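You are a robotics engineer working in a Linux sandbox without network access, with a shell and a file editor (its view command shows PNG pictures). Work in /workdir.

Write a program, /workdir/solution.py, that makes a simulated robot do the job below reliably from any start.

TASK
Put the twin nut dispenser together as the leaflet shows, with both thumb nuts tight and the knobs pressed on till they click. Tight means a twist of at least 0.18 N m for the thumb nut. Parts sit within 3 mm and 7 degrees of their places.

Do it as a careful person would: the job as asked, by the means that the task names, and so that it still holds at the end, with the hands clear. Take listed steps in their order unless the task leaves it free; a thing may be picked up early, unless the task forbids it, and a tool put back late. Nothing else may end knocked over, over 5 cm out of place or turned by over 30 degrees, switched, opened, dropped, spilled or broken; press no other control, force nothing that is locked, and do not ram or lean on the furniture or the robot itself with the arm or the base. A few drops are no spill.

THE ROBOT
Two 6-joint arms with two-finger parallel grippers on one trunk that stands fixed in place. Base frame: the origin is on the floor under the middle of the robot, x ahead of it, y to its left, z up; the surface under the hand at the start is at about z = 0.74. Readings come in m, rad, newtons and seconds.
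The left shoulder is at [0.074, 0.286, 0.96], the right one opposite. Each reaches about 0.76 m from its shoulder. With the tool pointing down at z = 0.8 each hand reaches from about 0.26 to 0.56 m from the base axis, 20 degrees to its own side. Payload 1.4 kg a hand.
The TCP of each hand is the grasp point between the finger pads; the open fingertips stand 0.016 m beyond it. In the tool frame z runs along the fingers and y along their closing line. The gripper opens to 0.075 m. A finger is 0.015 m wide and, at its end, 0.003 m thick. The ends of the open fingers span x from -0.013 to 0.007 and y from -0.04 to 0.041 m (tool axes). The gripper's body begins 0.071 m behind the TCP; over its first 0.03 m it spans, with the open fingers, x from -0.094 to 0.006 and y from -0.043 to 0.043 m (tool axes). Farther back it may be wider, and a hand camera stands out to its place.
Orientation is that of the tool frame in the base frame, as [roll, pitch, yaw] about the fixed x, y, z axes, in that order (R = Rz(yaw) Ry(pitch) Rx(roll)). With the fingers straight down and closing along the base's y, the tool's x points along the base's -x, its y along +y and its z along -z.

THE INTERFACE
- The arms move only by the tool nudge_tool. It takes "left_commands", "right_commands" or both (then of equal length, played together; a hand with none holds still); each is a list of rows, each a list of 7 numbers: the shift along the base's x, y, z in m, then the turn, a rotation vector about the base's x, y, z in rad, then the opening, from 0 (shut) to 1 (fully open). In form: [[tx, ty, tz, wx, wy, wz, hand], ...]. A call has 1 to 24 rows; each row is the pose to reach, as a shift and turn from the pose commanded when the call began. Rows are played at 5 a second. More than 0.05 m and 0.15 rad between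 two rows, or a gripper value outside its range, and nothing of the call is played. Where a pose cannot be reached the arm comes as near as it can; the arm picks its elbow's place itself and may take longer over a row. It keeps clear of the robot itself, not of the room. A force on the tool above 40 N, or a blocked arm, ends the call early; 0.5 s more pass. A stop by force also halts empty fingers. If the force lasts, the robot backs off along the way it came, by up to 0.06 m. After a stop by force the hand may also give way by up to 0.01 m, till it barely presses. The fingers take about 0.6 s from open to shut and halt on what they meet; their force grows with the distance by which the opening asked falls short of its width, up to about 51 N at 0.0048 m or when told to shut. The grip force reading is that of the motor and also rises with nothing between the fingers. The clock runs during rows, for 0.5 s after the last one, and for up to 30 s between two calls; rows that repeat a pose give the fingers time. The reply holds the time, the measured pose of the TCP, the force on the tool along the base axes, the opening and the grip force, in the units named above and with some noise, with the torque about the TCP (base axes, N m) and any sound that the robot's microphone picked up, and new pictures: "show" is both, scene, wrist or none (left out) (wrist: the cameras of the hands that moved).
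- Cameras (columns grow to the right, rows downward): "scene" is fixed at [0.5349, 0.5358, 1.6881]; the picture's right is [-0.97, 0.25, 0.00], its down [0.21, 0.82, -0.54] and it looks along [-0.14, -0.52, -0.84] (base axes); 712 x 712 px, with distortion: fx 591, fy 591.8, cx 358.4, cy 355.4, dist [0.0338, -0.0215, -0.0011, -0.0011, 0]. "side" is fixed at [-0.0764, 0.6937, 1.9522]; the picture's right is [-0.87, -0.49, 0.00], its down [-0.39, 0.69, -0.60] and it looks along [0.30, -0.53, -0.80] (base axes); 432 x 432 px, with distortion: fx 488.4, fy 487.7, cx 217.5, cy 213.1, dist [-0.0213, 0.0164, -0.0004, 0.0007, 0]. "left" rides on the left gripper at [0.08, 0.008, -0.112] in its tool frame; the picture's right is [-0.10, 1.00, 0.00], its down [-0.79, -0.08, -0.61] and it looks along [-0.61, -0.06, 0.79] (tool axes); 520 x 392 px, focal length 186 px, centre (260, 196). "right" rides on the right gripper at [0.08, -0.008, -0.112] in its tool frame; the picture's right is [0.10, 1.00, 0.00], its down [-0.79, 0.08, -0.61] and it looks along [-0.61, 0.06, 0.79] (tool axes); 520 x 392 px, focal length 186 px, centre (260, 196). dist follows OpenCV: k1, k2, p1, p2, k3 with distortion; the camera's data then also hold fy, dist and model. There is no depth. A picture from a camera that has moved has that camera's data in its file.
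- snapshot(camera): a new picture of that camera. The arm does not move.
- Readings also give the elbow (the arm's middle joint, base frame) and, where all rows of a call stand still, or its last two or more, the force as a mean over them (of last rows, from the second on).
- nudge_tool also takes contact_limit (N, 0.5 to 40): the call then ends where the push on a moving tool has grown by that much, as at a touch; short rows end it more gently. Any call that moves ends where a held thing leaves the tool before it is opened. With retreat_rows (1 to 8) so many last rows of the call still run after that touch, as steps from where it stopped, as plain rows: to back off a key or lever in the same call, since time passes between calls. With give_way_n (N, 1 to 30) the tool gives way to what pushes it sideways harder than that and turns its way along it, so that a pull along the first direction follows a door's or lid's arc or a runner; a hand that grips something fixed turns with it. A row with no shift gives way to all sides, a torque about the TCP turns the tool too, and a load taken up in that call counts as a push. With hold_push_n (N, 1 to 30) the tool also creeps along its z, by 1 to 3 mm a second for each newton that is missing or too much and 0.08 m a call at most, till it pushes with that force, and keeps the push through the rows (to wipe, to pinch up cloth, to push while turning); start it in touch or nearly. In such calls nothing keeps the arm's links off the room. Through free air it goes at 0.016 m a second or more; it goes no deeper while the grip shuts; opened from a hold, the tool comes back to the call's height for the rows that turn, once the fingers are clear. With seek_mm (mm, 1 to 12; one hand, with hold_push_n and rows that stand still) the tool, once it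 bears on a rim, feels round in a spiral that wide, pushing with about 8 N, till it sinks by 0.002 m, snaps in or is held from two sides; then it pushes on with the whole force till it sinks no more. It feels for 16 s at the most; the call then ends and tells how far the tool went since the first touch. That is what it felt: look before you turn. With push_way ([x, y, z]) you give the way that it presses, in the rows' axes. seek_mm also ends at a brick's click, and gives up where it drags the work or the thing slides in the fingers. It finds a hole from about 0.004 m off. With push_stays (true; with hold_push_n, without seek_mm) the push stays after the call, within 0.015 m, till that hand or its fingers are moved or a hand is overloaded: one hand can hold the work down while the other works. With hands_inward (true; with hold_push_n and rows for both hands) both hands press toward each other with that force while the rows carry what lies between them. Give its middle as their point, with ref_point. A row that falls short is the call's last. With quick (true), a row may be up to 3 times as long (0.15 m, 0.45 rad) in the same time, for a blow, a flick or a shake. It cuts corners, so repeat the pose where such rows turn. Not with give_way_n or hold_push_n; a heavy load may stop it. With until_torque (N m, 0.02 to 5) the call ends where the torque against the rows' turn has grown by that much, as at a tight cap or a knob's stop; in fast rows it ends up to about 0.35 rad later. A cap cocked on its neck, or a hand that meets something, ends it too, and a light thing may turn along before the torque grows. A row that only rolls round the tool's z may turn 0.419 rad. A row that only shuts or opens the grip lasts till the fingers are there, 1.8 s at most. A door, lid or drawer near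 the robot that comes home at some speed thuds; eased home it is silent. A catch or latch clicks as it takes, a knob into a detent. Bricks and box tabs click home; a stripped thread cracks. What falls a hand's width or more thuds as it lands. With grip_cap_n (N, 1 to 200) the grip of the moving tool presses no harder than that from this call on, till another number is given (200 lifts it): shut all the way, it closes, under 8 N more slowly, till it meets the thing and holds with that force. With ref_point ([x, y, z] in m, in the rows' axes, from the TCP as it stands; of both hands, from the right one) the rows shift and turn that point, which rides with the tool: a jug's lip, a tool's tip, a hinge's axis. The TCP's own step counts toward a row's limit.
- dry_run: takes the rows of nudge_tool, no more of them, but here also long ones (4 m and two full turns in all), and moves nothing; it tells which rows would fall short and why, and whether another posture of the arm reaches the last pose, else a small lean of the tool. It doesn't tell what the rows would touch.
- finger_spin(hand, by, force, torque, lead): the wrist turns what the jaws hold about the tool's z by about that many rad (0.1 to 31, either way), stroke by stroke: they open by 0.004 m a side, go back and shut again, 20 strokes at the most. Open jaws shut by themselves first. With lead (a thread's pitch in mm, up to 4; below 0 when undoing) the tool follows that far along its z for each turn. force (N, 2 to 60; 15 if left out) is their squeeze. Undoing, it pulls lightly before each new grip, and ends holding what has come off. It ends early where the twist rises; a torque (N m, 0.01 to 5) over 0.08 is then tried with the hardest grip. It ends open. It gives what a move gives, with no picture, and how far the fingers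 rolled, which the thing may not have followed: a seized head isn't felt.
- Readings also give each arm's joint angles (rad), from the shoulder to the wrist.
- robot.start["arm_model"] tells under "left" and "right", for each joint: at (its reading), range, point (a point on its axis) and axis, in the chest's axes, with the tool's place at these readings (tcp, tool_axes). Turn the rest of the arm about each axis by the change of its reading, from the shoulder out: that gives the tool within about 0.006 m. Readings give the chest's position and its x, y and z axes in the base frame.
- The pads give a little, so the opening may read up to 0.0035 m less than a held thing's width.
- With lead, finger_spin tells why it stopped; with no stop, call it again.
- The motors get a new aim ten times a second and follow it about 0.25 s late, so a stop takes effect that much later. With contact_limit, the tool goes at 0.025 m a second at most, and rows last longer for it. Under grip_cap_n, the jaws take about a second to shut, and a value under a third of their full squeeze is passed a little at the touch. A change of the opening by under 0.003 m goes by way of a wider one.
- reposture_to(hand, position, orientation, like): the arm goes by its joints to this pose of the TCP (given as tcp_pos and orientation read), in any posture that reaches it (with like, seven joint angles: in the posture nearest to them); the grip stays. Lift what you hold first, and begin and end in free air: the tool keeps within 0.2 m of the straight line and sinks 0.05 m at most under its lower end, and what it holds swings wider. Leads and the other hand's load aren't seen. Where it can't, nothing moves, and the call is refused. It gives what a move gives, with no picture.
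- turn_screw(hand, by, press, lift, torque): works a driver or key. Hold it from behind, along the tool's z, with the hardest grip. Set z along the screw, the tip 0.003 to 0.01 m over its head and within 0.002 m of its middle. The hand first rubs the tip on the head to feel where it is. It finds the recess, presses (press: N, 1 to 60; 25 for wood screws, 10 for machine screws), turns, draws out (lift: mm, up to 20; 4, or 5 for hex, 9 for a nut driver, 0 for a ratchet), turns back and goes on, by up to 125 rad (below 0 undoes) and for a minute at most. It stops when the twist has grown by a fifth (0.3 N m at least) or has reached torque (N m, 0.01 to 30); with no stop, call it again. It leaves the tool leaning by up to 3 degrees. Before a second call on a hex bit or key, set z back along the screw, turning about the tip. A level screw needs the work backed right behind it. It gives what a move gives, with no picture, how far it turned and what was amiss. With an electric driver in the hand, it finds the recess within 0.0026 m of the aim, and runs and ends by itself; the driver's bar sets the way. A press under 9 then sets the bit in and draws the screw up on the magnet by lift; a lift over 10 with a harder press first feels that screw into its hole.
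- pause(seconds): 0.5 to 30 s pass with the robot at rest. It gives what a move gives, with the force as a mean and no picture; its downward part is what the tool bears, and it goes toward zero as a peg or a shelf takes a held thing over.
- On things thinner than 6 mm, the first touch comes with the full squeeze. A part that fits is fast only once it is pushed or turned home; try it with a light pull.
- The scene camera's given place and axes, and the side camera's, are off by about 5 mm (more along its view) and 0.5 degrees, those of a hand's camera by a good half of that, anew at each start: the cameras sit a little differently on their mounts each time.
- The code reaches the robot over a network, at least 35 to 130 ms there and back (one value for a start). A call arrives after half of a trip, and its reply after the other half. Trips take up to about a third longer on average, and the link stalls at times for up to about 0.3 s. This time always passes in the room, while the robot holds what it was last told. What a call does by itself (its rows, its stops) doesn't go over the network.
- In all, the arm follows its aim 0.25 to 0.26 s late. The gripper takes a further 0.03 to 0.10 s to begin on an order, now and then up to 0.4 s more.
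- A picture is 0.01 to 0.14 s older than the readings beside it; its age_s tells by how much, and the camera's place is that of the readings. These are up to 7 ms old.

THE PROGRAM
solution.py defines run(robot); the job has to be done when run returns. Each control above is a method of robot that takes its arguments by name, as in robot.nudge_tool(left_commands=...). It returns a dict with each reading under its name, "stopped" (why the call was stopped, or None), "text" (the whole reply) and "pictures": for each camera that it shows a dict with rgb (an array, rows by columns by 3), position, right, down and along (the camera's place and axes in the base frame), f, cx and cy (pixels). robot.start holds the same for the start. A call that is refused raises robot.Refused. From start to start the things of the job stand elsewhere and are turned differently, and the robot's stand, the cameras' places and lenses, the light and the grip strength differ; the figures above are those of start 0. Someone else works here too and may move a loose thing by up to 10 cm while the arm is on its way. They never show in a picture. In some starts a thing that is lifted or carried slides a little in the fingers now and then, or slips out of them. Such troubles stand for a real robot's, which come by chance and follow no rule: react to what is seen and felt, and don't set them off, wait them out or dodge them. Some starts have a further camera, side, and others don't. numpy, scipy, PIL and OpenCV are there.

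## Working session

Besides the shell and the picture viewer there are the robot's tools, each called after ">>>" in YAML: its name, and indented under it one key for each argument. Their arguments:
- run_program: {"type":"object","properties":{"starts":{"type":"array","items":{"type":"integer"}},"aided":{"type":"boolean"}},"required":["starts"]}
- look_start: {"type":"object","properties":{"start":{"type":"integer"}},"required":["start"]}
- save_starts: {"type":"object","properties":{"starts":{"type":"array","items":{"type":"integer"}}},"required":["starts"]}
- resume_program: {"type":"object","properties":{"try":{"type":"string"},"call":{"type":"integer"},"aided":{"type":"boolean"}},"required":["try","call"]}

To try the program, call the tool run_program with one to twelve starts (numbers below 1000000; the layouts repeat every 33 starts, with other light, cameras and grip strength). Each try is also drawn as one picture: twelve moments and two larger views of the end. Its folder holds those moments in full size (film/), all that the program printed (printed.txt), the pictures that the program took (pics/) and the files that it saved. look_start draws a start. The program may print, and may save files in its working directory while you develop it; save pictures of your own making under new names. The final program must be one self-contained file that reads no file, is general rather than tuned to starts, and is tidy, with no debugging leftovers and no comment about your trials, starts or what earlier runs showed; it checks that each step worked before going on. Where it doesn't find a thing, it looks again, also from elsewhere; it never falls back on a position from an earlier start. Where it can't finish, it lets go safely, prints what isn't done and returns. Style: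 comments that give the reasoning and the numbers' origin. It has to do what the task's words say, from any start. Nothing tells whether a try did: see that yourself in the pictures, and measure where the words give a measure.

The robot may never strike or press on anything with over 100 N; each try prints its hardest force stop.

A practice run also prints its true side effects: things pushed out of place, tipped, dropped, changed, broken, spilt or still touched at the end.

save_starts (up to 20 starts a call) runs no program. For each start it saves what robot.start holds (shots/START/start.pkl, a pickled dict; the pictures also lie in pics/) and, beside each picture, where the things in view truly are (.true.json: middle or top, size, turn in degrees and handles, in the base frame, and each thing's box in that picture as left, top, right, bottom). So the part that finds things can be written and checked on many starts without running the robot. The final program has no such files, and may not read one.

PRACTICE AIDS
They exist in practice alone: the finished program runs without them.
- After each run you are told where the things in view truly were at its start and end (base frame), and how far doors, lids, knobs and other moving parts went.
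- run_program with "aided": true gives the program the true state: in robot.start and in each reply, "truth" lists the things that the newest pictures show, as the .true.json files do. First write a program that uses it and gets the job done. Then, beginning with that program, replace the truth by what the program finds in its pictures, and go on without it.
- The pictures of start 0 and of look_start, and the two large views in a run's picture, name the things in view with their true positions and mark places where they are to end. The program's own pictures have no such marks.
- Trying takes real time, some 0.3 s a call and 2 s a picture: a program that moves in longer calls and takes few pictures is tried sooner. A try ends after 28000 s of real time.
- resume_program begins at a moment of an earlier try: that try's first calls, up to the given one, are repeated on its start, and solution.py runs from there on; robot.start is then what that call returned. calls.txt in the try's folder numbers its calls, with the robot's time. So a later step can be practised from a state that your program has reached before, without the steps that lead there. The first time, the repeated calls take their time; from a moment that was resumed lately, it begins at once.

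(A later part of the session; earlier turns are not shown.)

```bash
cd /workdir; ls; wc -l src/*.py dev/*.py; cat src/10_geom.py src/20_parts.py
```

```text
dev
pics
runs
shots
solution.py
src
start0
v
   193 src/10_geom.py
   107 src/20_parts.py
   240 src/25_arm.py
   348 src/30_vision.py
   118 src/35_search.py
   139 src/40_world.py
   173 src/50_plan.py
   145 src/60_motion.py
   124 src/70_hands.py
    23 dev/an.py
    18 dev/armerr.py
    29 dev/armfit.py
    72 dev/ba.py
    88 dev/base.py
    16 dev/colplot.py
    37 dev/colstat.py
    26 dev/core.py
    29 dev/eng.py
    70 dev/ex.py
    52 dev/fingerfit.py
    23 dev/fit1.py
    47 dev/harness.py
    34 dev/kin.py
    10 dev/kp.py
    17 dev/lag.py
     4 dev/lag2.py
    11 dev/lag3.py
    27 dev/looks.py
    13 dev/mk_layouts.py
    61 dev/models0.py
    16 dev/mont.py
   176 dev/old_geom.py
   212 dev/old_vision.py
    12 dev/plot.py
   117 dev/refit.py
     8 dev/show.py
     9 dev/t_cls.py
    14 dev/t_est.py
    21 dev/t_find.py
    10 dev/t_leaf.py
    10 dev/t_leaf2.py
     6 dev/t_leaf3.py
    29 dev/t_plan.py
    11 dev/t_plat.py
    18 dev/t_rack.py
    22 dev/t_survey.py
     8 dev/t_v.py
    20 dev/truth.py
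    16 dev/view.py
    14 dev/z.py
  3043 total
import cv2
import numpy as np
from scipy.spatial.transform import Rotation

MM = 0.001
DEG = np.pi / 180
EX, EY, EZ = np.eye(3)
TABLE = 0.74
# Materials. VAGUE hides what is behind it but has no edges that could be trusted.
NOTHING, VAGUE, BLACK, ORANGE, METAL, WHITE, BLUE, RED, GREEN, CLEAR, WOOD, YELLOW = range(12)


# ------------------------------------------------------------------ rigid motions

def rot(vector):
    return cv2.Rodrigues(np.asarray(vector, float).reshape(3, 1))[0]


def rotvec(matrix):
    return Rotation.from_matrix(matrix).as_rotvec()


def frame(p=(0, 0, 0), R=None):
    T = np.eye(4)
    T[:3, 3] = p
    if R is not None:
        T[:3, :3] = R
    return T


def turned(vector):
    return frame(R=rot(vector))


def at(x, y, z):
    return frame(np.array([x, y, z]) * MM)


def planar(x, y, z, yaw):
    return frame((x, y, z), rot(yaw * EZ))


def inverse(T):
    return frame(-T[:3, :3].T @ T[:3, 3], T[:3, :3].T)


def apply(T, points):
    """The points moved by T, which may be a stack of poses."""
    points = np.asarray(points, float)
    shift = T[..., :3, 3] if points.ndim == 1 else T[..., None, :3, 3]
    return points @ np.swapaxes(T[..., :3, :3], -1, -2) + shift


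def hinge(axis, angle, place=(0, 0, 0)):
    """Poses at a place, turned about axis 0, 1 or 2 by each of the angles."""
    i, j = (axis + 1) % 3, (axis + 2) % 3
    T = np.tile(frame(place), np.shape(angle) + (1, 1))
    T[..., i, i] = T[..., j, j] = np.cos(angle)
    T[..., j, i] = np.sin(angle)
    T[..., i, j] = -T[..., j, i]
    return T


def adjoint(T):
    """Takes a small step (shift, turn) in T's own axes to the same motion about the outer origin."""
    A = np.kron(np.eye(2), T[:3, :3])
    A[:3, 3:] = np.cross(T[:3, 3], T[:3, :3].T).T
    return A


def stepped(step):
    return frame(step[:3], rot(step[3:]))


def step_of(T):
    return np.r_[T[:3, 3], rotvec(T[:3, :3])]


def shifted(T, shift):
    return frame(shift) @ T


def nudged(T, step):
    """T shifted by step[:3] and turned about its own origin by step[3:], both in the outer axes."""
    return frame(T[:3, 3] + step[:3], rot(step[3:]) @ T[:3, :3])


def difference(A, B):
    """The step that nudges B onto A."""
    return np.r_[A[:3, 3] - B[:3, 3], rotvec(A[:3, :3] @ B[:3, :3].T)]


def yaw_of(T):
    return np.arctan2(T[1, 0], T[0, 0])


def wrap(angle, period=2 * np.pi):
    return (angle + period / 2) % period - period / 2


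def norm(v):
    return float(np.linalg.norm(v))


def ramp(x, zero, one):
    return np.clip((x - zero) / (one - zero), 0, 1)


def spread(shift, turn):
    """Six standard deviations from millimetres and degrees, each one number or three."""
    return np.r_[np.broadcast_to(shift, 3) * MM, np.broadcast_to(turn, 3) * DEG]


# ------------------------------------------------------------------ meshes (given in mm)

def circle(r, z, x=0, y=0, n=24):
    a = (np.arange(n) / n - 1 / 8) * 2 * np.pi
    return np.c_[x + r * np.cos(a), y + r * np.sin(a), np.full(n, z)]


def rectangle(w, d, z, x=0, y=0, n=4):
    corners = np.array([[1, -1], [1, 1], [-1, 1], [-1, -1], [1, -1]]) * [w / 2, d / 2] + [x, y]
    t = np.arange(n) * 4 / n
    return np.c_[np.interp(t, range(5), corners[:, 0]), np.interp(t, range(5), corners[:, 1]), np.full(n, z)]


def loft(stuff, *rings, tube=False):
    """A solid skinned over rings that run up its outside (and, for a tube, down its inside)."""
    n, m = len(rings[0]), len(rings)
    faces = []
    for k in range(m if tube else m - 1):
        a, b = k * n, (k + 1) % m * n
        for i in range(n):
            j = (i + 1) % n
            faces += [(a + i, a + j, b + j), (a + i, b + j, b + i)]
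    if not tube:
        top = (m - 1) * n
        for i in range(1, n - 1):
            faces += [(0, i + 1, i), (top, top + i, top + i + 1)]
    return np.vstack(rings), np.array(faces), stuff


def block(stuff, x0, x1, y0, y1, z0, z1):
    return loft(stuff, *[rectangle(x1 - x0, y1 - y0, z, (x0 + x1) / 2, (y0 + y1) / 2) for z in (z0, z1)])


def lathe(stuff, profile, x=0, n=24, tube=False):
    return loft(stuff, *[circle(r, z, x, n=n) for r, z in profile], tube=tube)


def stack(stuff, profile, x=0, y=0, tube=False):
    return loft(stuff, *[rectangle(w, d, z, x, y) for w, d, z in profile], tube=tube)


def placed(solid, T):
    return apply(T, solid[0]), solid[1], solid[2]


class Mesh:
    """A union of solids, with the edges that can show in a picture."""

    def __init__(self, *solids):
        starts = np.cumsum([0] + [len(s[0]) for s in solids])
        self.points = np.vstack([s[0] for s in solids]) * MM
        self.faces = np.vstack([s[1] + k for s, k in zip(solids, starts)])
        self.stuff = np.concatenate([np.full(len(s[1]), s[2]) for s in solids])
        a, b, c = self.points[self.faces].transpose(1, 0, 2)
        self.normals = np.cross(b - a, c - a)
        self.normals /= np.linalg.norm(self.normals, axis=1, keepdims=True) + 1e-18
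        sides = {}
        for f, (i, j, k) in enumerate(self.faces.tolist()):
            for pair in (i, j), (j, k), (k, i):
                sides.setdefault((min(pair), max(pair)), []).append(f)
        edges = np.array([(*pair, *fs) for pair, fs in sides.items() if len(fs) == 2])
        bend = np.einsum("ij,ij->i", self.normals[edges[:, 2]], self.normals[edges[:, 3]])
        self.edges = edges[bend < 0.9995]
        # Gentler bends are facets of a round surface: they show only as its outline.
        self.sharp = bend[bend < 0.9995] < np.cos(24 * DEG)
        self.low, self.high = self.points.min(0), self.points.max(0)

    def specks(self, count):
        """Points spread as evenly as can be over the surface, and their materials."""
        random = np.random.default_rng(0)
        corners = self.points[self.faces]
        area = np.linalg.norm(np.cross(corners[:, 1] - corners[:, 0], corners[:, 2] - corners[:, 0]), axis=1)
        area *= np.where(self.stuff == VAGUE, 1e-9, 1)
        faces = random.choice(len(area), 30 * count, p=area / area.sum())
        points = np.einsum("ij,ijk->ik", random.dirichlet((1, 1, 1), len(faces)), corners[faces])
        chosen, apart = [], np.linalg.norm(points - points.mean(0), axis=1) + 1
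        for _ in range(count):
            chosen.append(apart.argmax())
            apart = np.minimum(apart, np.linalg.norm(points - points[chosen[-1]], axis=1))
        return points[chosen], self.stuff[faces[chosen]]


# ------------------------------------------------------------------ the kit
# Sizes are in mm, measured by fitting these models to pictures of the kit. Each part's axes are those that it
# has in the finished dispenser, seen from the front: x to the right, y to the back, z up from its underside.

ALONG_Y = turned(-90 * DEG * EX)
STUD, STATION = 118, 48
DECK, POST_TOP, PLATE_TOP, STUD_TOP = 16, 88, 98, 110


def stand_solids():
    yield stack(BLACK, [(269.5, 112, 3.5), (269.5, 112, DECK - 1.2), (267, 109.5, DECK)], 0, -11.6)
    for s in -1, 1:
        yield stack(ORANGE, [(22, 72, DECK), (22, 52, POST_TOP)], s * STUD)
        yield lathe(METAL, [(3, POST_TOP), (3, STUD_TOP - 1), (2, STUD_TOP)], s * STUD, n=16)
        yield lathe(BLACK, [(27.6, DECK), (27.6, 23), (23.5, 23), (23.5, DECK)], s * STATION, tube=True)
        yield stack(BLACK, [(61, 11, DECK), (61, 11, 26), (57, 7, 26), (57, 7, DECK)], s * STATION, -57, True)


def plate_solids():
    for s in -1, 1:
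        yield loft(METAL, *[rectangle(85, 54, z, s * 42.5) for z in (0, 9.8)],
                   *[rectangle(33.2, 33.2, z, s * STATION) for z in (9.8, 0)], tube=True)
        yield loft(METAL, *[rectangle(46, 54, z, s * 108, n=16) for z in (0, 9.8)],
                   *[circle(3.6, z, s * STUD, n=16) for z in (9.8, 0)], tube=True)


def housing_solids():
    yield stack(BLACK, [(27, 27, 0), (31.8, 31.8, 2), (31.8, 31.8, 23), (57.8, 47.8, 23), (57.8, 47.8, 36)])
    yield block(VAGUE, -25, 25, -20, 20, 36, 37)
    # The notched walls, section by section; their top is chamfered on the outside.
    top = [(-28.9, 61.4), (-27.4, 63.3), (-7.7, 63.3), (-6.6, 61.4), (-4.31, 57.2), (-4.3, 45.8)]
    sections = [np.array([(x, 19.9, 36), (x, 23.9, 36), (x, 23.9, min(z - 0.01, 61.4)), (x, 22.4 if z > 62 else 23.9, z),
                          (x, 19.9, z)]) for x, z in top + [(-x, z) for x, z in top[::-1]]]
    side = [rectangle(w, 39.8, z, 24.9 + w / 2) for w, z in ((4, 36), (4, 61.4), (2.5, 63.3))]
    for T in hinge(2, [0, np.pi]):
        yield placed(loft(BLACK, *sections), T)
        yield placed(loft(BLACK, *side), T)


def wheel_solids():
    """The wheel's origin is on its shaft, in the middle of the vanes."""
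    solids = [lathe(WHITE, [(2.8, -44.7), (4.1, -43.2), (4.1, -18.2)], n=16), lathe(WHITE, [(4.1, 18.2), (4.1, 27.2)], n=16),
              lathe(BLUE, [(7.8, -18.2), (7.8, 18.2)], n=16)]
    solids += [placed(block(BLUE, -19.8, 19.8, -1.3, 1.3, -18.2, 18.2), turned(k * 60 * DEG * EZ)) for k in range(3)]
    return [placed(solid, ALONG_Y) for solid in solids]


def hopper_solids():
    yield stack(CLEAR, [(64.8, 54.2, 0), (64.8, 54.2, 7.3), (85.5, 55.3, 39.4), (85.5, 55.3, 103.8)])
    yield stack(WHITE, [(85.8, 55.4, 103.8), (85.8, 55.4, 108.1), (85, 54.6, 108.1), (85, 54.6, 103.8)], tube=True)


def lid_solids(colour):
    yield stack(colour, [(74, 43.6, 0), (78.2, 47.8, 2), (78.2, 47.8, 8.5), (87.5, 56.7, 8.5), (87.5, 56.7, 11.8),
                         (35, 12.8, 11.8), (35, 12.8, 26.7), (33.4, 11.2, 27.7)])


def ticket_solids(colour):
    yield block(colour, -27.1, 27.1, -1.7, 1.7, 0, 42)
    yield block(YELLOW, 1.2, 23.7, -1.75, 0, 15.5, 37.2)


def leaflet_solids():
    """An A3 sheet that leans back by 30 degrees, and the foot that it stands on."""
    yield placed(block(WHITE, -210, 210, 0, 3, 0, 298), hinge(0, -30 * DEG, (0, 0, 2)))
    yield block(VAGUE, -210, 210, 10, 190, 0, 3)
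    yield stack(VAGUE, [(300, 170, 3), (300, 10, 200)], 0, 125)


class Kind:
    """A part's shape, and the boxes (x0, x1, y0, y1, z0, z1) that the robot keeps clear of.

    period is the turn about z after which it looks the same (0: it is round); rest is the height of its origin
    where it is laid out."""

    def __init__(self, name, solids, boxes=None, period=360, rest=0):
        self.name, self.solids, self.period, self.rest = name, list(solids), period * DEG, rest * MM
        self.mesh = Mesh(*self.solids)
        self.boxes = np.array(boxes).reshape(-1, 3, 2) * MM if boxes else np.c_[self.mesh.low, self.mesh.high][None]
        self.middle = (self.mesh.low + self.mesh.high) / 2
        self.radius = norm(self.mesh.high - self.mesh.low) / 2
        self.specks, self.speck_stuff = self.mesh.specks(48)


STAND = Kind("stand", stand_solids(), [
    (-135, 135, -68, 45, 0, 16), (-78, 78, -63, 28, 16, 26), (107, 129, -36, 36, 16, 52), (-129, -107, -36, 36, 16, 52),
    (107, 129, -31, 31, 52, 88), (-129, -107, -31, 31, 52, 88), (115, 121, -3, 3, 88, 110), (-121, -115, -3, 3, 88, 110)])
PLATE = Kind("bridge plate", plate_solids(), period=180)
CUP = Kind("cup", [lathe(WHITE, [(21.3, 0), (26.8, 42), (24.7, 42), (20, 4)], n=32)], period=0)
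NUT = Kind("thumb nut", [lathe(BLACK, [(12.8, 5.4), (12.8, 15.4), (3.2, 15.9), (3.2, 5.4)], tube=True),
                         lathe(WOOD, [(6.9, 0), (6.9, 5.4)], n=16)], period=0)
HOUSING = Kind("housing", housing_solids(), [
    (-15, 15, -15, 15, 0, 23), (-29, 29, -24, 24, 23, 40), (-29, -25, -24, 24, 40, 63), (25, 29, -24, 24, 40, 63),
    (-29, 29, -24, -20, 40, 63), (-29, 29, 20, 24, 40, 63)], 180)
WHEEL = Kind("paddle wheel", wheel_solids(), [(-20, 20, -19, 19, -18, 18), (-4, 4, -45, 27, -4, 4)], rest=17.8)
KNOB = Kind("knob", [lathe(ORANGE, [(15, 0), (15, 12.1), (13.3, 12.6), (13.3, 17.1), (12.6, 18)])], period=0)
HOPPER = Kind("hopper", hopper_solids(),
              [(-33, 33, -28, 28, 0, 10), (-38, 38, -28, 28, 10, 24), (-43, 43, -28, 28, 24, 108)], 180)
LID_BOXES = [(-38, 38, -23, 23, 0, 8), (-44, 44, -28.5, 28.5, 8, 12), (-17, 17, -6, 6, 12, 27)]
RED_LID = Kind("red lid", lid_solids(RED), LID_BOXES, 180)
GREEN_LID = Kind("green lid", lid_solids(GREEN), LID_BOXES, 180)
RED_TICKET = Kind("red ticket", ticket_solids(RED))
GREEN_TICKET = Kind("green ticket", ticket_solids(GREEN))
RACK = Kind("ticket rack", [block(VAGUE, -77, 77, -18, -3, 0, 18), block(VAGUE, -77, 77, 3, 18, 0, 18)])
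LEAFLET = Kind("leaflet", leaflet_solids(), [(-210, 210, 0.577 * z, 190, z, z + 26) for z in range(0, 260, 26)])
```

```bash
cd /workdir; cat src/25_arm.py src/30_vision.py
```

```text
# ------------------------------------------------------------------ what is known, and how well

class Node:
    """Something with a pose that the pictures can correct. Its errors fill one slot of the shared covariance."""

    slot, trust = slice(0, 0), 1.0

    def motion(self):
        """How the node moves (about the base's origin) with each of the estimated errors."""
        J = self.parent.motion() if self.parent else np.zeros((6, Belief.SIZE))
        J[:, self.slot] += adjoint(self.pose())[:, :self.slot.stop - self.slot.start]
        return J

    def __init__(self, local, parent=None):
        self.local, self.parent = local, parent

    def pose(self):
        return self.parent.pose() @ self.local if self.parent else self.local

    def correct(self, step):
        self.local = self.local @ stepped(step)

    def root(self):
        return self.parent.root() if self.parent else self


class Body(Node):
    """A thing on the table. trust tells how well the latest pictures bore it out; at 0 its place is not known."""

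    def __init__(self, kind, local, parent=None):
        super().__init__(local, parent)
        self.kind, self.trust = kind, 0.0

    def middle(self):
        return apply(self.pose(), self.kind.middle)

    def shape(self):
        return self.kind.mesh, self.pose()


class Belief:
    """One Kalman filter over the arms' errors, the cameras' mounts and the parts' poses."""

    SIZE = 2 * 21 + 6 * (4 + 20)

    def __init__(self):
        self.P = np.zeros((self.SIZE, self.SIZE))
        self.nodes = []

    def add(self, node, sd):
        start = self.nodes[-1].slot.stop if self.nodes else 0
        node.slot = slice(start, start + len(sd))
        self.nodes.append(node)
        self.loosen(node, sd)
        return node

    def forget(self, node, sd):
        self.P[node.slot], self.P[:, node.slot] = 0, 0
        self.loosen(node, sd)

    def loosen(self, node, sd):
        self.P[node.slot, node.slot] += np.diag(np.square(sd))

    def correct(self, change):
        for node in self.nodes:
            node.correct(change[node.slot])

    def attach(self, body, parent):
        """From now on the body moves with this parent (None: the table)."""
        pose = body.pose()
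        F = np.eye(self.SIZE)
        F[body.slot] = adjoint(inverse(pose)) @ (body.motion() - (parent.motion() if parent else 0))
        self.P = F @ self.P @ F.T
        body.parent, body.local = parent, inverse(parent.pose()) @ pose if parent else pose

    def impose(self, body, step, sd):
        """Takes in that the body lies this step (own axes) from its estimate; sd is infinite where that is unknown."""
        H = np.zeros((self.SIZE, self.SIZE))
        H[body.slot, body.slot] = np.diag(1 / np.square(sd))
        self.P = self.narrowed(H)
        self.correct(self.P[:, body.slot] @ (step / np.square(sd)))

    def narrowed(self, information):
        P = np.linalg.solve(np.eye(self.SIZE) + self.P @ information, self.P)
        return (P + P.T) / 2


# ------------------------------------------------------------------ the arms
# Lengths and joint ranges are those of robot.start["arm_model"]; the left arm mirrors the right.

LIMITS = np.array([[-2.583, 3.019], [-1.536, 2.059], [0.035, 3.054], [-1.536, 1.536], [0.035, 3.107], [-2.059, 2.059]])
UPPER, FORE, CRANK, WRIST = 0.264, 0.245, 0.06, 0.074
DOWN = turned(np.pi * EY)
FLANGE = at(-44, 0, -166.3) @ DOWN
OPEN = 0.075
# How far each joint's command has to lead (rad) before friction lets the joint follow.
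BAND = np.array([7, 20, 12, 12, 10, 8]) * 1e-3
# A finger as the hand's camera shows it, in mm: z, x of its far edge, y of its inner and outer face.
FIN = [(-66, -85, 3.5, 26.5), (-50, -63, 3, 24), (-25, -42, 2, 14.3), (-12, -29, 1, 7.7), (-4, -21, 0.3, 6.2),
       (6, -13, 0.1, 4.1), (14.4, -4, 0, 2.5)]
FINGERS = [Kind("finger", [loft(BLACK, *[rectangle(6.2 - x, y1 - y0, z, (6.2 + x) / 2, s * (y0 + y1) / 2)
                                         for z, x, y0, y1 in FIN]),
                           block(VAGUE, -96, 9, *sorted((0, s * 32)), -82, -62)]) for s in (1, -1)]
# Boxes round the upper arm, forearm, wrist and hand, to tell what they hide in a picture.
HIDING = {1: Mesh(block(VAGUE, -50, 50, -55, 55, -50, 310)), 2: Mesh(block(VAGUE, -50, 290, -48, 48, -20, 110)),
          3: Mesh(block(VAGUE, -50, 105, -50, 50, -115, 45)),
          5: Mesh(block(VAGUE, -96, 10, -48, 48, -108, -66), block(VAGUE, -84, -4, -40, 40, -175, -100))}
CAMERA_CASE = Mesh(block(VAGUE, 0, 102, -26, 26, -145, -92))
# Balls (x, y, z, radius) that fill the same links and one finger, to keep them clear of the room.
BALLS = {
    1: [(0, 0, z, 50) for z in (0, 90, 180, 264)],
    2: [(x, 0, 60, 42) for x in (60, 120, 180, 245)],
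    3: [(0, 0, -50, 42), (62, 0, -74, 42)],
    5: [(x, y, -87, 17) for x in (-10, -44, -78) for y in (-28, 0, 28)]
    + [(-44, 0, -122, 36), (-44, 0, -160, 36), (84, 0, -117, 22), (50, 0, -125, 12), (20, 0, -130, 12)]}
FIN_BALLS = np.array([(x, (y0 + y1) / 2, z, (y1 - y0) / 2) for z, far, y0, y1 in [*FIN, (-38, -53, 2.5, 19)]
                      for x in np.linspace(far + (y1 - y0) / 2, 6.2 - (y1 - y0) / 2, 3)]) * MM
# The robot's own deck, pole and the arms' feet, in the base frame.
TRUNK = np.array([(-150, 160, -470, 470, 740, 830), (-100, 0, -50, 50, 830, 1700),
                  (15, 105, 255, 345, 830, 930), (15, 105, -345, -255, 830, 930)])
TRUNK_SHAPE = Mesh(*[block(VAGUE, *box) for box in TRUNK]), np.eye(4)


def links(side, q):
    """Frames of the six links for joint angles q (or a stack of them); the last is the tool's."""
    q = np.moveaxis(q, -1, 0)
    frames = [hinge(2, side * q[0], (0.06, -0.3 * side, 0.96))]
    for joint in (hinge(1, q[1], (0.02, 0, 0)), hinge(1, q[2] - np.pi / 2, (0, 0, UPPER)),
                  hinge(1, q[3] - np.pi / 2, (FORE, 0, CRANK)), hinge(0, side * (np.pi / 2 - q[4]), (0, 0, -WRIST)),
                  hinge(2, -side * q[5]) @ FLANGE):
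        frames.append(frames[-1] @ joint)
    return frames


def angles(side, T):
    """Joint angles for tool poses T, and the length that the arm has to spare (below 0: out of reach)."""
    T = T @ inverse(FLANGE)
    x, y, z = np.moveaxis(T[..., :3, 3] - (0.06, -0.3 * side, 0.96), -1, 0)
    azimuth = np.arctan2(y, x)
    T = hinge(2, -azimuth) @ T
    pitch, lean = np.arctan2(T[..., 0, 2], T[..., 2, 2]), -np.arcsin(np.clip(T[..., 1, 2], -1, 1))
    T = hinge(0, -lean) @ hinge(1, -pitch) @ T
    out, up = np.hypot(x, y) + WRIST * np.sin(pitch) - 0.02, z + WRIST * np.cos(pitch)
    far, fore = np.hypot(out, up), np.hypot(FORE, CRANK)
    shoulder = np.arctan2(out, up) - np.arccos(np.clip((UPPER ** 2 + far ** 2 - fore ** 2) / (2 * UPPER * far), -1, 1))
    elbow = np.arccos(np.clip((far ** 2 - UPPER ** 2 - fore ** 2) / (2 * UPPER * fore), -1, 1)) + np.arctan2(CRANK, FORE)
    q = [side * azimuth, shoulder, elbow, wrap(pitch - shoulder - elbow + np.pi), np.pi / 2 - side * lean,
         -side * np.arctan2(T[..., 1, 0], T[..., 0, 0])]
    return np.stack(q, -1), UPPER + fore - far


def levers(q):
    """How strongly the arm's weight bends the shoulder, elbow and wrist."""
    fore = q[..., 1] + q[..., 2] - np.pi / 2
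    hand = -0.12 * np.sin(fore + q[..., 3] - np.pi / 2)
    reach = FORE * np.cos(fore) + CRANK * np.sin(fore)
    zero = np.zeros_like(hand)
    return np.stack([zero, UPPER * np.sin(q[..., 1]) + 0.6 * reach + 0.3 * hand, reach + 0.6 * hand, hand, zero, zero], -1)


class Arm(Node):
    """Where an arm truly is for its readings: its foot, its joints' zeros and their bending are estimated,
    and a last small error at the tool (the wobble) that fades as the arm moves on."""

    PRIOR = np.r_[spread(10, 0.8), np.array([2, 2, 2, 3.5, 2.5, 2.5]) * DEG, [0.06] * 3, np.zeros(6)]
    WOBBLE = spread(0.9, 0.3)

    def __init__(self, name, reply):
        self.name, self.side = name, 1 if name == "right" else -1
        self.parent = self.held = self.camera = None
        self.foot = np.array([0.06, -0.3 * self.side, 0.96])
        self.errors = np.zeros(21)
        self.read(reply)
        self.command, self.opening = self.q.copy(), min(self.width, OPEN)
        # How far each joint hangs off its command and how far friction makes it trail, with their covariance.
        self.sag, self.band = np.zeros(6), BAND.copy()
        self.doubt = [np.eye(2) * (0.2 * band) ** 2 for band in BAND]

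    def read(self, reply):
        self.told = frame(reply[self.name + "_tcp_pos"],
                          Rotation.from_euler("xyz", reply[self.name + "_orientation"]).as_matrix())
        # The tool's pose is given with more digits than the joints' angles are.
        self.q = angles(self.side, self.told)[0]
        self.width = reply[self.name + "_width"]

    def correct(self, step):
        self.errors = self.errors + step

    def base(self):
        return shifted(stepped(self.errors[:6]), self.foot) @ frame(-self.foot)

    def bent(self, q):
        return self.errors[6:12] + levers(q) * np.r_[0, self.errors[12:15], 0, 0]

    def frames(self, q):
        base = self.base()
        frames = [base @ link for link in links(self.side, q + self.bent(q))]
        return frames[:5] + [frames[5] @ stepped(self.errors[15:])]

    def tool(self, q):
        return self.frames(q)[5]

    def pose(self):
        return self.tool(self.q)

    def solve(self, T):
        """The readings at which the tool truly is at T, and the reach to spare."""
        true, spare = angles(self.side, inverse(self.base()) @ T @ inverse(stepped(self.errors[15:])))
        return true - self.bent(true - self.bent(true)), spare

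    def screws(self, q):
        """The motion about the base's origin for a turn of each joint."""
        frames = self.frames(q)
        frames[5] = frames[5] @ inverse(FLANGE)
        signs = self.side, 1, 1, 1, -self.side, -self.side
        return np.array([s * adjoint(T)[:, 3 + axis] for T, axis, s in zip(frames, (2, 1, 1, 1, 0, 2), signs)]).T

    def motion(self):
        screws = self.screws(self.q)
        J = np.zeros((6, Belief.SIZE))
        J[:, self.slot] = np.c_[adjoint(frame(self.foot)), screws, (screws * levers(self.q))[:, 1:4], adjoint(self.pose())]
        return J

    def fingers(self):
        return [Body(kind, frame(s * self.width / 2 * EY), self) for kind, s in zip(FINGERS, (1, -1))]

    def shapes(self, own_camera):
        frames = self.frames(self.q)
        return ([(mesh, frames[k]) for k, mesh in HIDING.items()] + [finger.shape() for finger in self.fingers()]
                + [(CAMERA_CASE, frames[5])] * (not own_camera))

    def balls(self, q, width):
        """Centres and radii of the balls that fill the arm; the fingers' come last."""
        frames = self.frames(q)
        groups = [(frames[k], np.array(balls) * MM) for k, balls in BALLS.items()]
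        groups += [(frames[5], (FIN_BALLS + (0, width / 2, 0, 0)) * (1, s, 1, 1)) for s in (1, -1)]
        return (np.concatenate([apply(T, balls[:, :3]) for T, balls in groups], -2),
                np.concatenate([balls[:, 3] for _, balls in groups]))


# ------------------------------------------------------------------ pictures

class View:
    """One picture, freed of lens distortion, with the camera's pose T (x right, y down, z along)."""

    def __init__(self, picture):
        rgb = np.ascontiguousarray(picture["rgb"])
        self.f, self.c = float(picture["f"]), np.array([picture["cx"], picture["cy"]], float) - 0.5
        if "dist" in picture:
            K = np.array([[self.f, 0, self.c[0]], [0, self.f, self.c[1]], [0, 0, 1]])
            given = K.copy()
            given[1, 1] = picture["fy"]
            maps = cv2.initUndistortRectifyMap(given, np.array(picture["dist"], float), None, K,
                                               rgb.shape[1::-1], cv2.CV_32FC1)
            rgb = cv2.remap(rgb, *maps, cv2.INTER_CUBIC, borderMode=cv2.BORDER_REPLICATE)
        self.rgb = rgb
        self.size = np.array(rgb.shape[1::-1])
        u, _, vt = np.linalg.svd(np.array([picture["right"], picture["down"], picture["along"]]).T)
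        self.T = frame(picture["position"], u @ vt)
        # The power lifts the weak edges of the black parts.
        self.tone = cv2.GaussianBlur(255 * (rgb.astype(np.float32) / 255) ** 0.8, (0, 0), 0.6)
        self.camera, self.blockers, self.looks, self.distances, self.near = None, [], {}, None, {}

    def pixels(self, local):
        return local[..., :2] / np.maximum(local[..., 2:], 1e-4) * self.f + self.c

    def project(self, points):
        return self.pixels(apply(inverse(self.T), points))

    def rays(self, pixels):
        return np.c_[(pixels - self.c) / self.f, np.ones(len(pixels))]

    def at_height(self, pixels, z):
        way = self.rays(np.atleast_2d(pixels)) @ self.T[:3, :3].T
        return self.T[:3, 3] + way * ((z - self.T[2, 3]) / np.minimum(way[:, 2], -1e-3))[:, None]

    def inside(self, pixels, margin=2):
        return np.all((pixels > margin) & (pixels < self.size - 1 - margin), axis=-1)

    def wood_colour(self):
        """The table's colour in this picture, or None if too little of it shows."""
        grid = np.mgrid[0:self.size[0]:4, 0:self.size[1]:4].reshape(2, -1).T
        x, y, _ = self.at_height(grid, TABLE).T
        colours = self.rgb[grid[:, 1], grid[:, 0]].astype(float)
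        r, g, b = colours.T
        wood = (x > 0.25) & (x < 0.7) & (abs(y) < 0.8) & (r > 1.16 * b) & (r > 0.97 * g) & (r < 1.25 * g) & (b > 55)
        return np.median(colours[wood], 0) if wood.sum() > 500 else None

    def table(self):
        """The table's extent (x0, x1, y0, y1), as far as this picture shows it."""
        x, y = np.mgrid[0.1:1.1:0.005, -1.1:1.1:0.005]
        pixels = self.project(np.stack([x, y, np.full_like(x, TABLE)], -1))
        wood = cv2.morphologyEx(np.uint8((read(self.looks[WOOD], pixels) > 0.5) & self.inside(pixels)),
                                cv2.MORPH_OPEN, np.ones((7, 7))) > 0
        x, y = x[wood.sum(1) > 12, 0], y[0, wood.sum(0) > 12]
        return np.array([x[0], x[-1], y[0], y[-1]])

    def classify(self, wood):
        """How much each pixel looks like each material. Measuring against the table's colour takes out
        the light and the camera's cast; grey things then lie at a = -0.12, b = 0.22."""
        colour = cv2.GaussianBlur(self.rgb.astype(np.float32), (0, 0), 0.7) + 8
        r, g, b = np.log(colour / (wood + 8).astype(np.float32)).transpose(2, 0, 1)
        a, b, light = r - g, b - g, (r + g + b) / 3
        looks = {RED: ramp(a, 0.15, 0.4) * ramp(b + 0.3 * a, -0.1, 0.1),
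                 ORANGE: ramp(a, 0.12, 0.3) * ramp(b + 0.3 * a, 0, -0.2),
                 GREEN: ramp(a, -0.2, -0.45) * ramp(b, 0.2, 0.05), BLUE: ramp(a, -0.2, -0.35) * ramp(b, 0.32, 0.48),
                 YELLOW: ramp(abs(a + 0.03), 0.25, 0.12) * ramp(b, -0.2, -0.45)}
        plain = 1 - np.minimum(sum(looks.values()), 1)
        grey = ramp(b - a, 0.08, 0.22)
        looks[BLACK] = plain * ramp(light + 0.5 * (1 - grey), -0.2, -0.65)
< truncated lines 313-325 >
...>ij", u, v) for u, v in ((gx, gx), (gy, gy), (gx, gy)))
            angle, size = 0.5 * np.arctan2(2 * xy, xx - yy), np.sqrt(xx + yy)
            edges = cv2.Canny((size * np.cos(angle)).astype(np.int16), (size * np.sin(angle)).astype(np.int16),
                              30, 50, L2gradient=True) > 0
            self.distances = []
            for k in range(8):
                free = np.ones(edges.shape, np.uint8)
                free[edges] = abs(wrap(angle[edges] - k * np.pi / 8, np.pi)) > 0.3
                self.distances.append(np.minimum(cv2.distanceTransform(free, cv2.DIST_L2, 3) * 8, 255).astype(np.uint8))
        if sigma not in self.near:
            table = np.exp(-0.5 * (np.arange(256) / 8 / sigma) ** 2).astype(np.float32)
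            maps = [cv2.LUT(d, table) for d in self.distances]
            self.near[sigma] = np.array([m - 0.7 * cv2.blur(m, (31, 31)) for m in maps])
        return self.near[sigma]


def read(image, pixels):
    """Bilinear lookup at pixels of shape (rows, columns, 2)."""
    return cv2.remap(image, pixels.astype(np.float32), None, cv2.INTER_LINEAR, borderMode=cv2.BORDER_REPLICATE)


def cast(view, shapes, pixels, through=CLEAR):
    """Depth, normal and material of the nearest surface behind each pixel, and which shape it is."""
    rays = view.rays(pixels).astype(np.float32)
    near = np.zeros(len(rays), np.float32)
    normals, stuff, owner = np.zeros((len(rays), 3)), np.full(len(rays), NOTHING), np.full(len(rays), -1)
    to_camera = inverse(view.T)
    for index, (mesh, T) in enumerate(shapes):
        T = to_camera @ T
        points = apply(T, mesh.points)
        chosen = np.arange(len(rays))
        if points[:, 2].min() > 0.005:
            spots = view.pixels(points)
            chosen = np.flatnonzero(np.all((pixels >= spots.min(0)) & (pixels <= spots.max(0)), axis=1))
        if not len(chosen) or points[:, 2].max() < 0.005:
            continue
        a, b, c = points[mesh.faces].transpose(1, 0, 2)
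        spans = np.cross(b, c), np.cross(c, a), np.cross(a, b)
        volume = np.einsum("ij,ij->i", a, spans[0])
        front = np.flatnonzero((volume < -1e-15) & (mesh.stuff != through))
        if not len(front):
            continue
        # A ray's weights on a triangle's corners are all positive where it hits; they sum to 1 / depth.
        w = [rays[chosen] @ (span[front] / volume[front, None]).T.astype(np.float32) for span in spans]
        nearness = (w[0] + w[1] + w[2]) * (np.minimum(np.minimum(w[0], w[1]), w[2]) > -1e-4)
        face = nearness.argmax(1)
        nearness = nearness[np.arange(len(face)), face]
        nearer = nearness > near[chosen]
        chosen, face = chosen[nearer], front[face[nearer]]
        near[chosen], owner[chosen] = nearness[nearer], index
        normals[chosen], stuff[chosen] = mesh.normals[face] @ T[:3, :3].T, mesh.stuff[face]
    return 1 / np.maximum(near, 0.01), normals, stuff, owner


class Outline:
    """Points along the edges of one shape that a view should show, past the other shapes."""

    def __init__(self, view, mesh, pose, others=(), spacing=2.5):
        T = inverse(view.T) @ pose
        points = apply(T, mesh.points)
        a, b = points[mesh.edges[:, 0]], points[mesh.edges[:, 1]]
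        facing = np.einsum("ikj,ij->ik", mesh.normals[mesh.edges[:, 2:]] @ T[:3, :3].T, a) < 0
        clear = mesh.stuff[mesh.edges[:, 2]] == CLEAR
        shown = (facing[:, 0] != facing[:, 1]) | (mesh.sharp & (facing[:, 0] | clear))
        shown = np.flatnonzero(shown & (np.minimum(a[:, 2], b[:, 2]) > 0.004))
        length = np.minimum(np.linalg.norm(view.pixels(a[shown]) - view.pixels(b[shown]), axis=1), 600)
        count = np.maximum(np.round(length / spacing), length > 0.8).astype(int)
        edge = np.repeat(shown, count)
        t = (np.arange(len(edge)) - np.repeat(np.cumsum(count) - count, count) + 0.5) / np.repeat(count, count)
        t = t * a[edge, 2] / (t * a[edge, 2] + (1 - t) * b[edge, 2])
        start, end = mesh.points[mesh.edges[edge, 0]], mesh.points[mesh.edges[edge, 1]]
        self.own = start + t[:, None] * (end - start)
        self.way = (end - start) / np.linalg.norm(end - start, axis=1, keepdims=True)
        self.length, self.clear = np.repeat(length / np.maximum(count, 1), count), clear[edge]
        self.update(view, pose)
        self.keep(view.inside(self.pixel))
        # Look just beside each point: the edge shows if nothing is in front and its two sides differ.
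        beside = np.vstack([self.pixel - 0.4 * self.normal, self.pixel + 0.4 * self.normal])
        depth, normal, stuff, owner = cast(view, [(mesh, pose), *others, *view.blockers], beside)
        depth, normal, owner = depth.reshape(2, -1), normal.reshape(2, -1, 3), owner.reshape(2, -1)
        self.sides = stuff.reshape(2, -1).T
        z = self.local[:, 2]
        slack = 0.3 * MM + 2.0 * z / view.f
        free = (depth.min(0) > z - 2.5 * slack) & (depth.max(0) > z - slack) & np.all(self.sides != VAGUE, axis=1)
        hit = view.rays(beside).reshape(2, -1, 3) * depth[..., None]
        differ = (((normal[0] * normal[1]).sum(1) < 0.93) | (abs(((hit[0] - hit[1]) * normal[0]).sum(1)) > MM)
                  | (self.sides[:, 0] != self.sides[:, 1]) | self.clear)
        # On the shape's rim: +1 where the normal points out of it, -1 where it points in.
        self.outward = (owner[0] == 0).astype(float) - (owner[1] == 0)
        self.plain = (self.sides[:, 0] != self.sides[:, 1]) | self.clear
        self.keep(free & differ)

    def keep(self, chosen):
        for name, value in vars(self).items():
            setattr(self, name, value[chosen])

    def update(self, view, pose):
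        self.world = apply(pose, self.own)
        self.local = apply(inverse(view.T), self.world)
        self.pixel = view.pixels(self.local)
        way = self.way @ pose[:3, :3].T @ view.T[:3, :3]
        tangent = way[:, :2] * self.local[:, 2:] - self.local[:, :2] * way[:, 2:]
        self.normal = tangent[:, ::-1] * [-1, 1] / (np.linalg.norm(tangent, axis=1, keepdims=True) + 1e-12)

    def gradient(self, view, pivot):
        """How far each point moves along its normal, in pixels, for a rigid step about the pivot."""
        x, z = self.local[:, :2], self.local[:, 2:]
        G = np.c_[self.normal, -(self.normal * x).sum(1, keepdims=True) / z] * view.f / z @ view.T[:3, :3].T
        return np.c_[G, np.cross(self.world - pivot, G)]

    def match(self, view, sigma):
        """How far along its normal each point's edge is in the picture, and the belief in that."""
        reach = np.ceil(2.5 * sigma)
        s = np.arange(-reach - 2, reach + 2.01, 0.5)
        line = self.pixel[:, None] + s[:, None] * self.normal[:, None]
        along = (self.normal[:, ::-1] * [-1, 1])[:, None]
        colour = sum(read(view.tone, line + k * along) for k in (-1, 0, 1)) / 3
        step = colour[:, 4:-2] - colour[:, 2:-4]
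        grey = step.mean(2, keepdims=True)
        strength = np.sqrt(grey[..., 0] ** 2 + 2 * ((step - grey) ** 2).sum(2))
        left, mid, right = strength[:, :-2], strength[:, 1:-1], strength[:, 2:]
        place = s[4:-4] + 0.25 * np.clip((right - left) / np.maximum(2 * mid - left - right, 1e-6), -1, 1)
        quality = (mid > left) * (mid >= right) * mid ** 2 / (mid ** 2 + 7.0 ** 2) * (1 + np.minimum(mid, 60) / 60) / 2
        # The colours beside a step should be those of the model, and black is darker than what lies beside it.
        for stuff in set(self.sides.ravel()) - {NOTHING}:
            look = read(view.looks[stuff], line)
            for side, beside in enumerate((look[:, 1:-7], look[:, 7:-1])):
                quality *= np.where(self.sides[:, side, None] == stuff, 0.3 + 0.7 * ramp(beside, 0, 0.6), 1)
        lighter = np.diff((self.sides != BLACK).astype(int), axis=1)
        quality *= np.where(lighter * grey[:, 1:-1, 0] < -0.3 * mid, 0.1, 1)
        weight = quality * np.exp(-0.5 * (place / sigma) ** 2)
        total = weight.sum(1)
        return (weight * place).sum(1) / (total + 1e-9), total / (total + 0.08)

    def support(self, view):
        """The share of the outline that the picture shows."""
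        shift, belief = self.match(view, 1.0)
        return np.average(ramp(belief, 0.2, 0.7) * (abs(shift) < 1.2), weights=self.length * self.plain)

    def rate(self, view, steps, pivot, sigma):
        """How well the points sit on the picture's edges after each rigid step about the pivot."""
        pick = slice(None, None, 1 + len(self.length) // 120)
        to_camera = view.T[:3, :3].T
        turns = (to_camera @ Rotation.from_rotvec(steps[:, 3:]).as_matrix()).astype(np.float32)
        local = (self.world[pick] - pivot).astype(np.float32) @ turns.transpose(0, 2, 1)
        local += ((pivot + steps[:, :3] - view.T[:3, 3]) @ to_camera.T)[:, None]
        pixel = np.clip(np.rint(view.pixels(local)), 0, view.size - 1).astype(int)
        direction = np.rint(np.arctan2(self.normal[pick, 1], self.normal[pick, 0]) / (np.pi / 8)).astype(int) % 8
        weight = (self.length * np.where(self.clear, 0.5, np.where(self.plain, 1, 0.4)))[pick] * pick.step
        return view.nearness(sigma)[direction, pixel[..., 1], pixel[..., 0]] @ weight


def anneal(score, covariance, sigmas, count=360):
    """Particle search, coarse to fine, for the step that scores best among those that the covariance allows."""
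    values, vectors = np.linalg.eigh(covariance)
    root = vectors * np.sqrt(np.maximum(values, 0))
    random = np.random.default_rng(0)
    z = random.standard_normal((3 * count, len(root)))
    z[0] = 0
    stride = 0.5
    for sigma in np.repeat(sigmas, 2):
        value = score(z @ root.T, sigma) - 1.5 * (z ** 2).sum(1)
        best = z[np.argsort(-value)[:count // 12]]
        z = np.repeat(best, 12, axis=0)
        z = np.vstack([best, z + stride * random.standard_normal(z.shape) * random.random((len(z), 1))])
        stride *= 0.75
    return best[0] @ root.T


class Fit:
    """Brings the belief into line with one picture. Afterwards, support[body] is the share of
    the body's outline that the picture shows, for those bodies of which enough should be in view."""

    GOOD = 0.5

    def __init__(self, belief, view, bodies, others):
        self.belief, self.view, self.camera = belief, view, view.camera
        self.bodies, self.everything = bodies, [*bodies, *others]
        self.change, self.P = np.zeros(Belief.SIZE), belief.P
        self.trace()
        self.search()
        self.refine((2, 1.4))
        self.trace()
        self.support = {body: outline.support(view) for body, outline in self.outlines.items()}
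        for body in [b for b in self.outlines if self.support[b] < self.GOOD]:
            del self.outlines[body]
        self.refine((1.2, 1))
        belief.P = self.P

    def trace(self):
        self.view.T = self.camera.pose()
        shapes = {body: body.shape() for body in self.everything}
        self.outlines = {}
        for body in self.bodies:
            outline = Outline(self.view, *shapes[body], [shape for b, shape in shapes.items() if b is not body])
            if outline.length[outline.plain].sum() > 25:
                self.outlines[body] = outline

    def relative(self, body, pivot):
        """The body's motion against the camera, about the pivot."""
        return adjoint(frame(-pivot)) @ (body.motion() - self.camera.motion())

    def blur(self, body, P):
        """The doubt about where the body's outline is in the picture, in pixels."""
        G = self.outlines[body].gradient(self.view, np.zeros(3)) @ self.relative(body, np.zeros(3))
        return np.sqrt(((G @ P) * G).sum(1).mean())

    def search(self):
        """Where the doubt is too wide for the edges to be followed, searches: first for the camera
        (with all that it does not carry), then for each body that is still in doubt."""
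        view, found = self.view, {}
        apart = [b for b in self.outlines if b.root() is not self.camera.root()]
        if apart and min(self.blur(b, self.P) for b in apart) > 1.5:
            pivot = view.T[:3, 3]
            spreads = [J @ self.P @ J.T for J in (self.relative(b, pivot) for b in apart)]
            step = anneal(lambda s, sigma: sum(self.outlines[b].rate(view, s, pivot, sigma) for b in apart),
                          min(spreads, key=np.trace), (6, 4, 2.5))
            for body in apart:
                shift = self.outlines[body].gradient(view, pivot) @ step
                found[body] = self.evidence(body, shift, np.ones(len(shift)), 3.0)
            self.solve(found.values())
            self.trace()
        for body in sorted(self.outlines, key=lambda b: -self.outlines[b].length.sum()):
            blur = self.blur(body, self.P)
            if blur > 1.5:
                outline, pivot = self.outlines[body], body.middle()
                J = self.relative(body, pivot)
                step = anneal(lambda s, sigma: outline.rate(view, s, pivot, sigma), J @ self.P @ J.T,
                              (6, 4, 2.5, 1.5) if blur > 4 else (2.5, 1.5), 180)
                shift = outline.gradient(view, pivot) @ step
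                found[body] = self.evidence(body, shift, np.ones(len(shift)), 1.5)
                self.solve(found.values())

    def evidence(self, body, shift, weight, slack):
        """What shifts of the body's outline say about the errors, as an information matrix and vector.

        Neighbouring points err together, so a floor is set under the doubt: slack pixels for the
        whole outline, and as much for its swelling, which blur and sharpening bring about."""
        outline, pivot = self.outlines[body], body.middle()
        G = np.c_[outline.gradient(self.view, pivot), outline.outward]
        weight = weight * outline.length / 2
        H, g = G.T @ (G * weight[:, None]), G.T @ (weight * shift)
        H[6, 6] += 1 / (1.5 * slack) ** 2
        H, g = H[:6, :6] - np.outer(H[:6, 6], H[6, :6]) / H[6, 6], g[:6] - H[:6, 6] * g[6] / H[6, 6]
        pixel = slack * norm(pivot - self.view.T[:3, 3]) / self.view.f + 0.1 * MM
        floor = np.repeat([pixel, pixel / body.kind.radius], 3) ** 2
        damp = np.linalg.inv(np.eye(6) + H * floor)
        J = self.relative(body, pivot)
        information = J.T @ damp @ H @ J
        return information, J.T @ damp @ g + information @ self.change

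    def solve(self, evidence):
        self.P = self.belief.narrowed(sum((H for H, _ in evidence), np.zeros_like(self.P)))
        change = self.P @ sum((g for _, g in evidence), np.zeros(Belief.SIZE))
        self.belief.correct(change - self.change)
        self.change = change
        self.view.T = self.camera.pose()
        for body, outline in self.outlines.items():
            outline.update(self.view, body.pose())

    def refine(self, sigmas):
        for sigma in sigmas:
            self.solve([self.evidence(body, *outline.match(self.view, sigma), 0.2)
                        for body, outline in self.outlines.items()])
```

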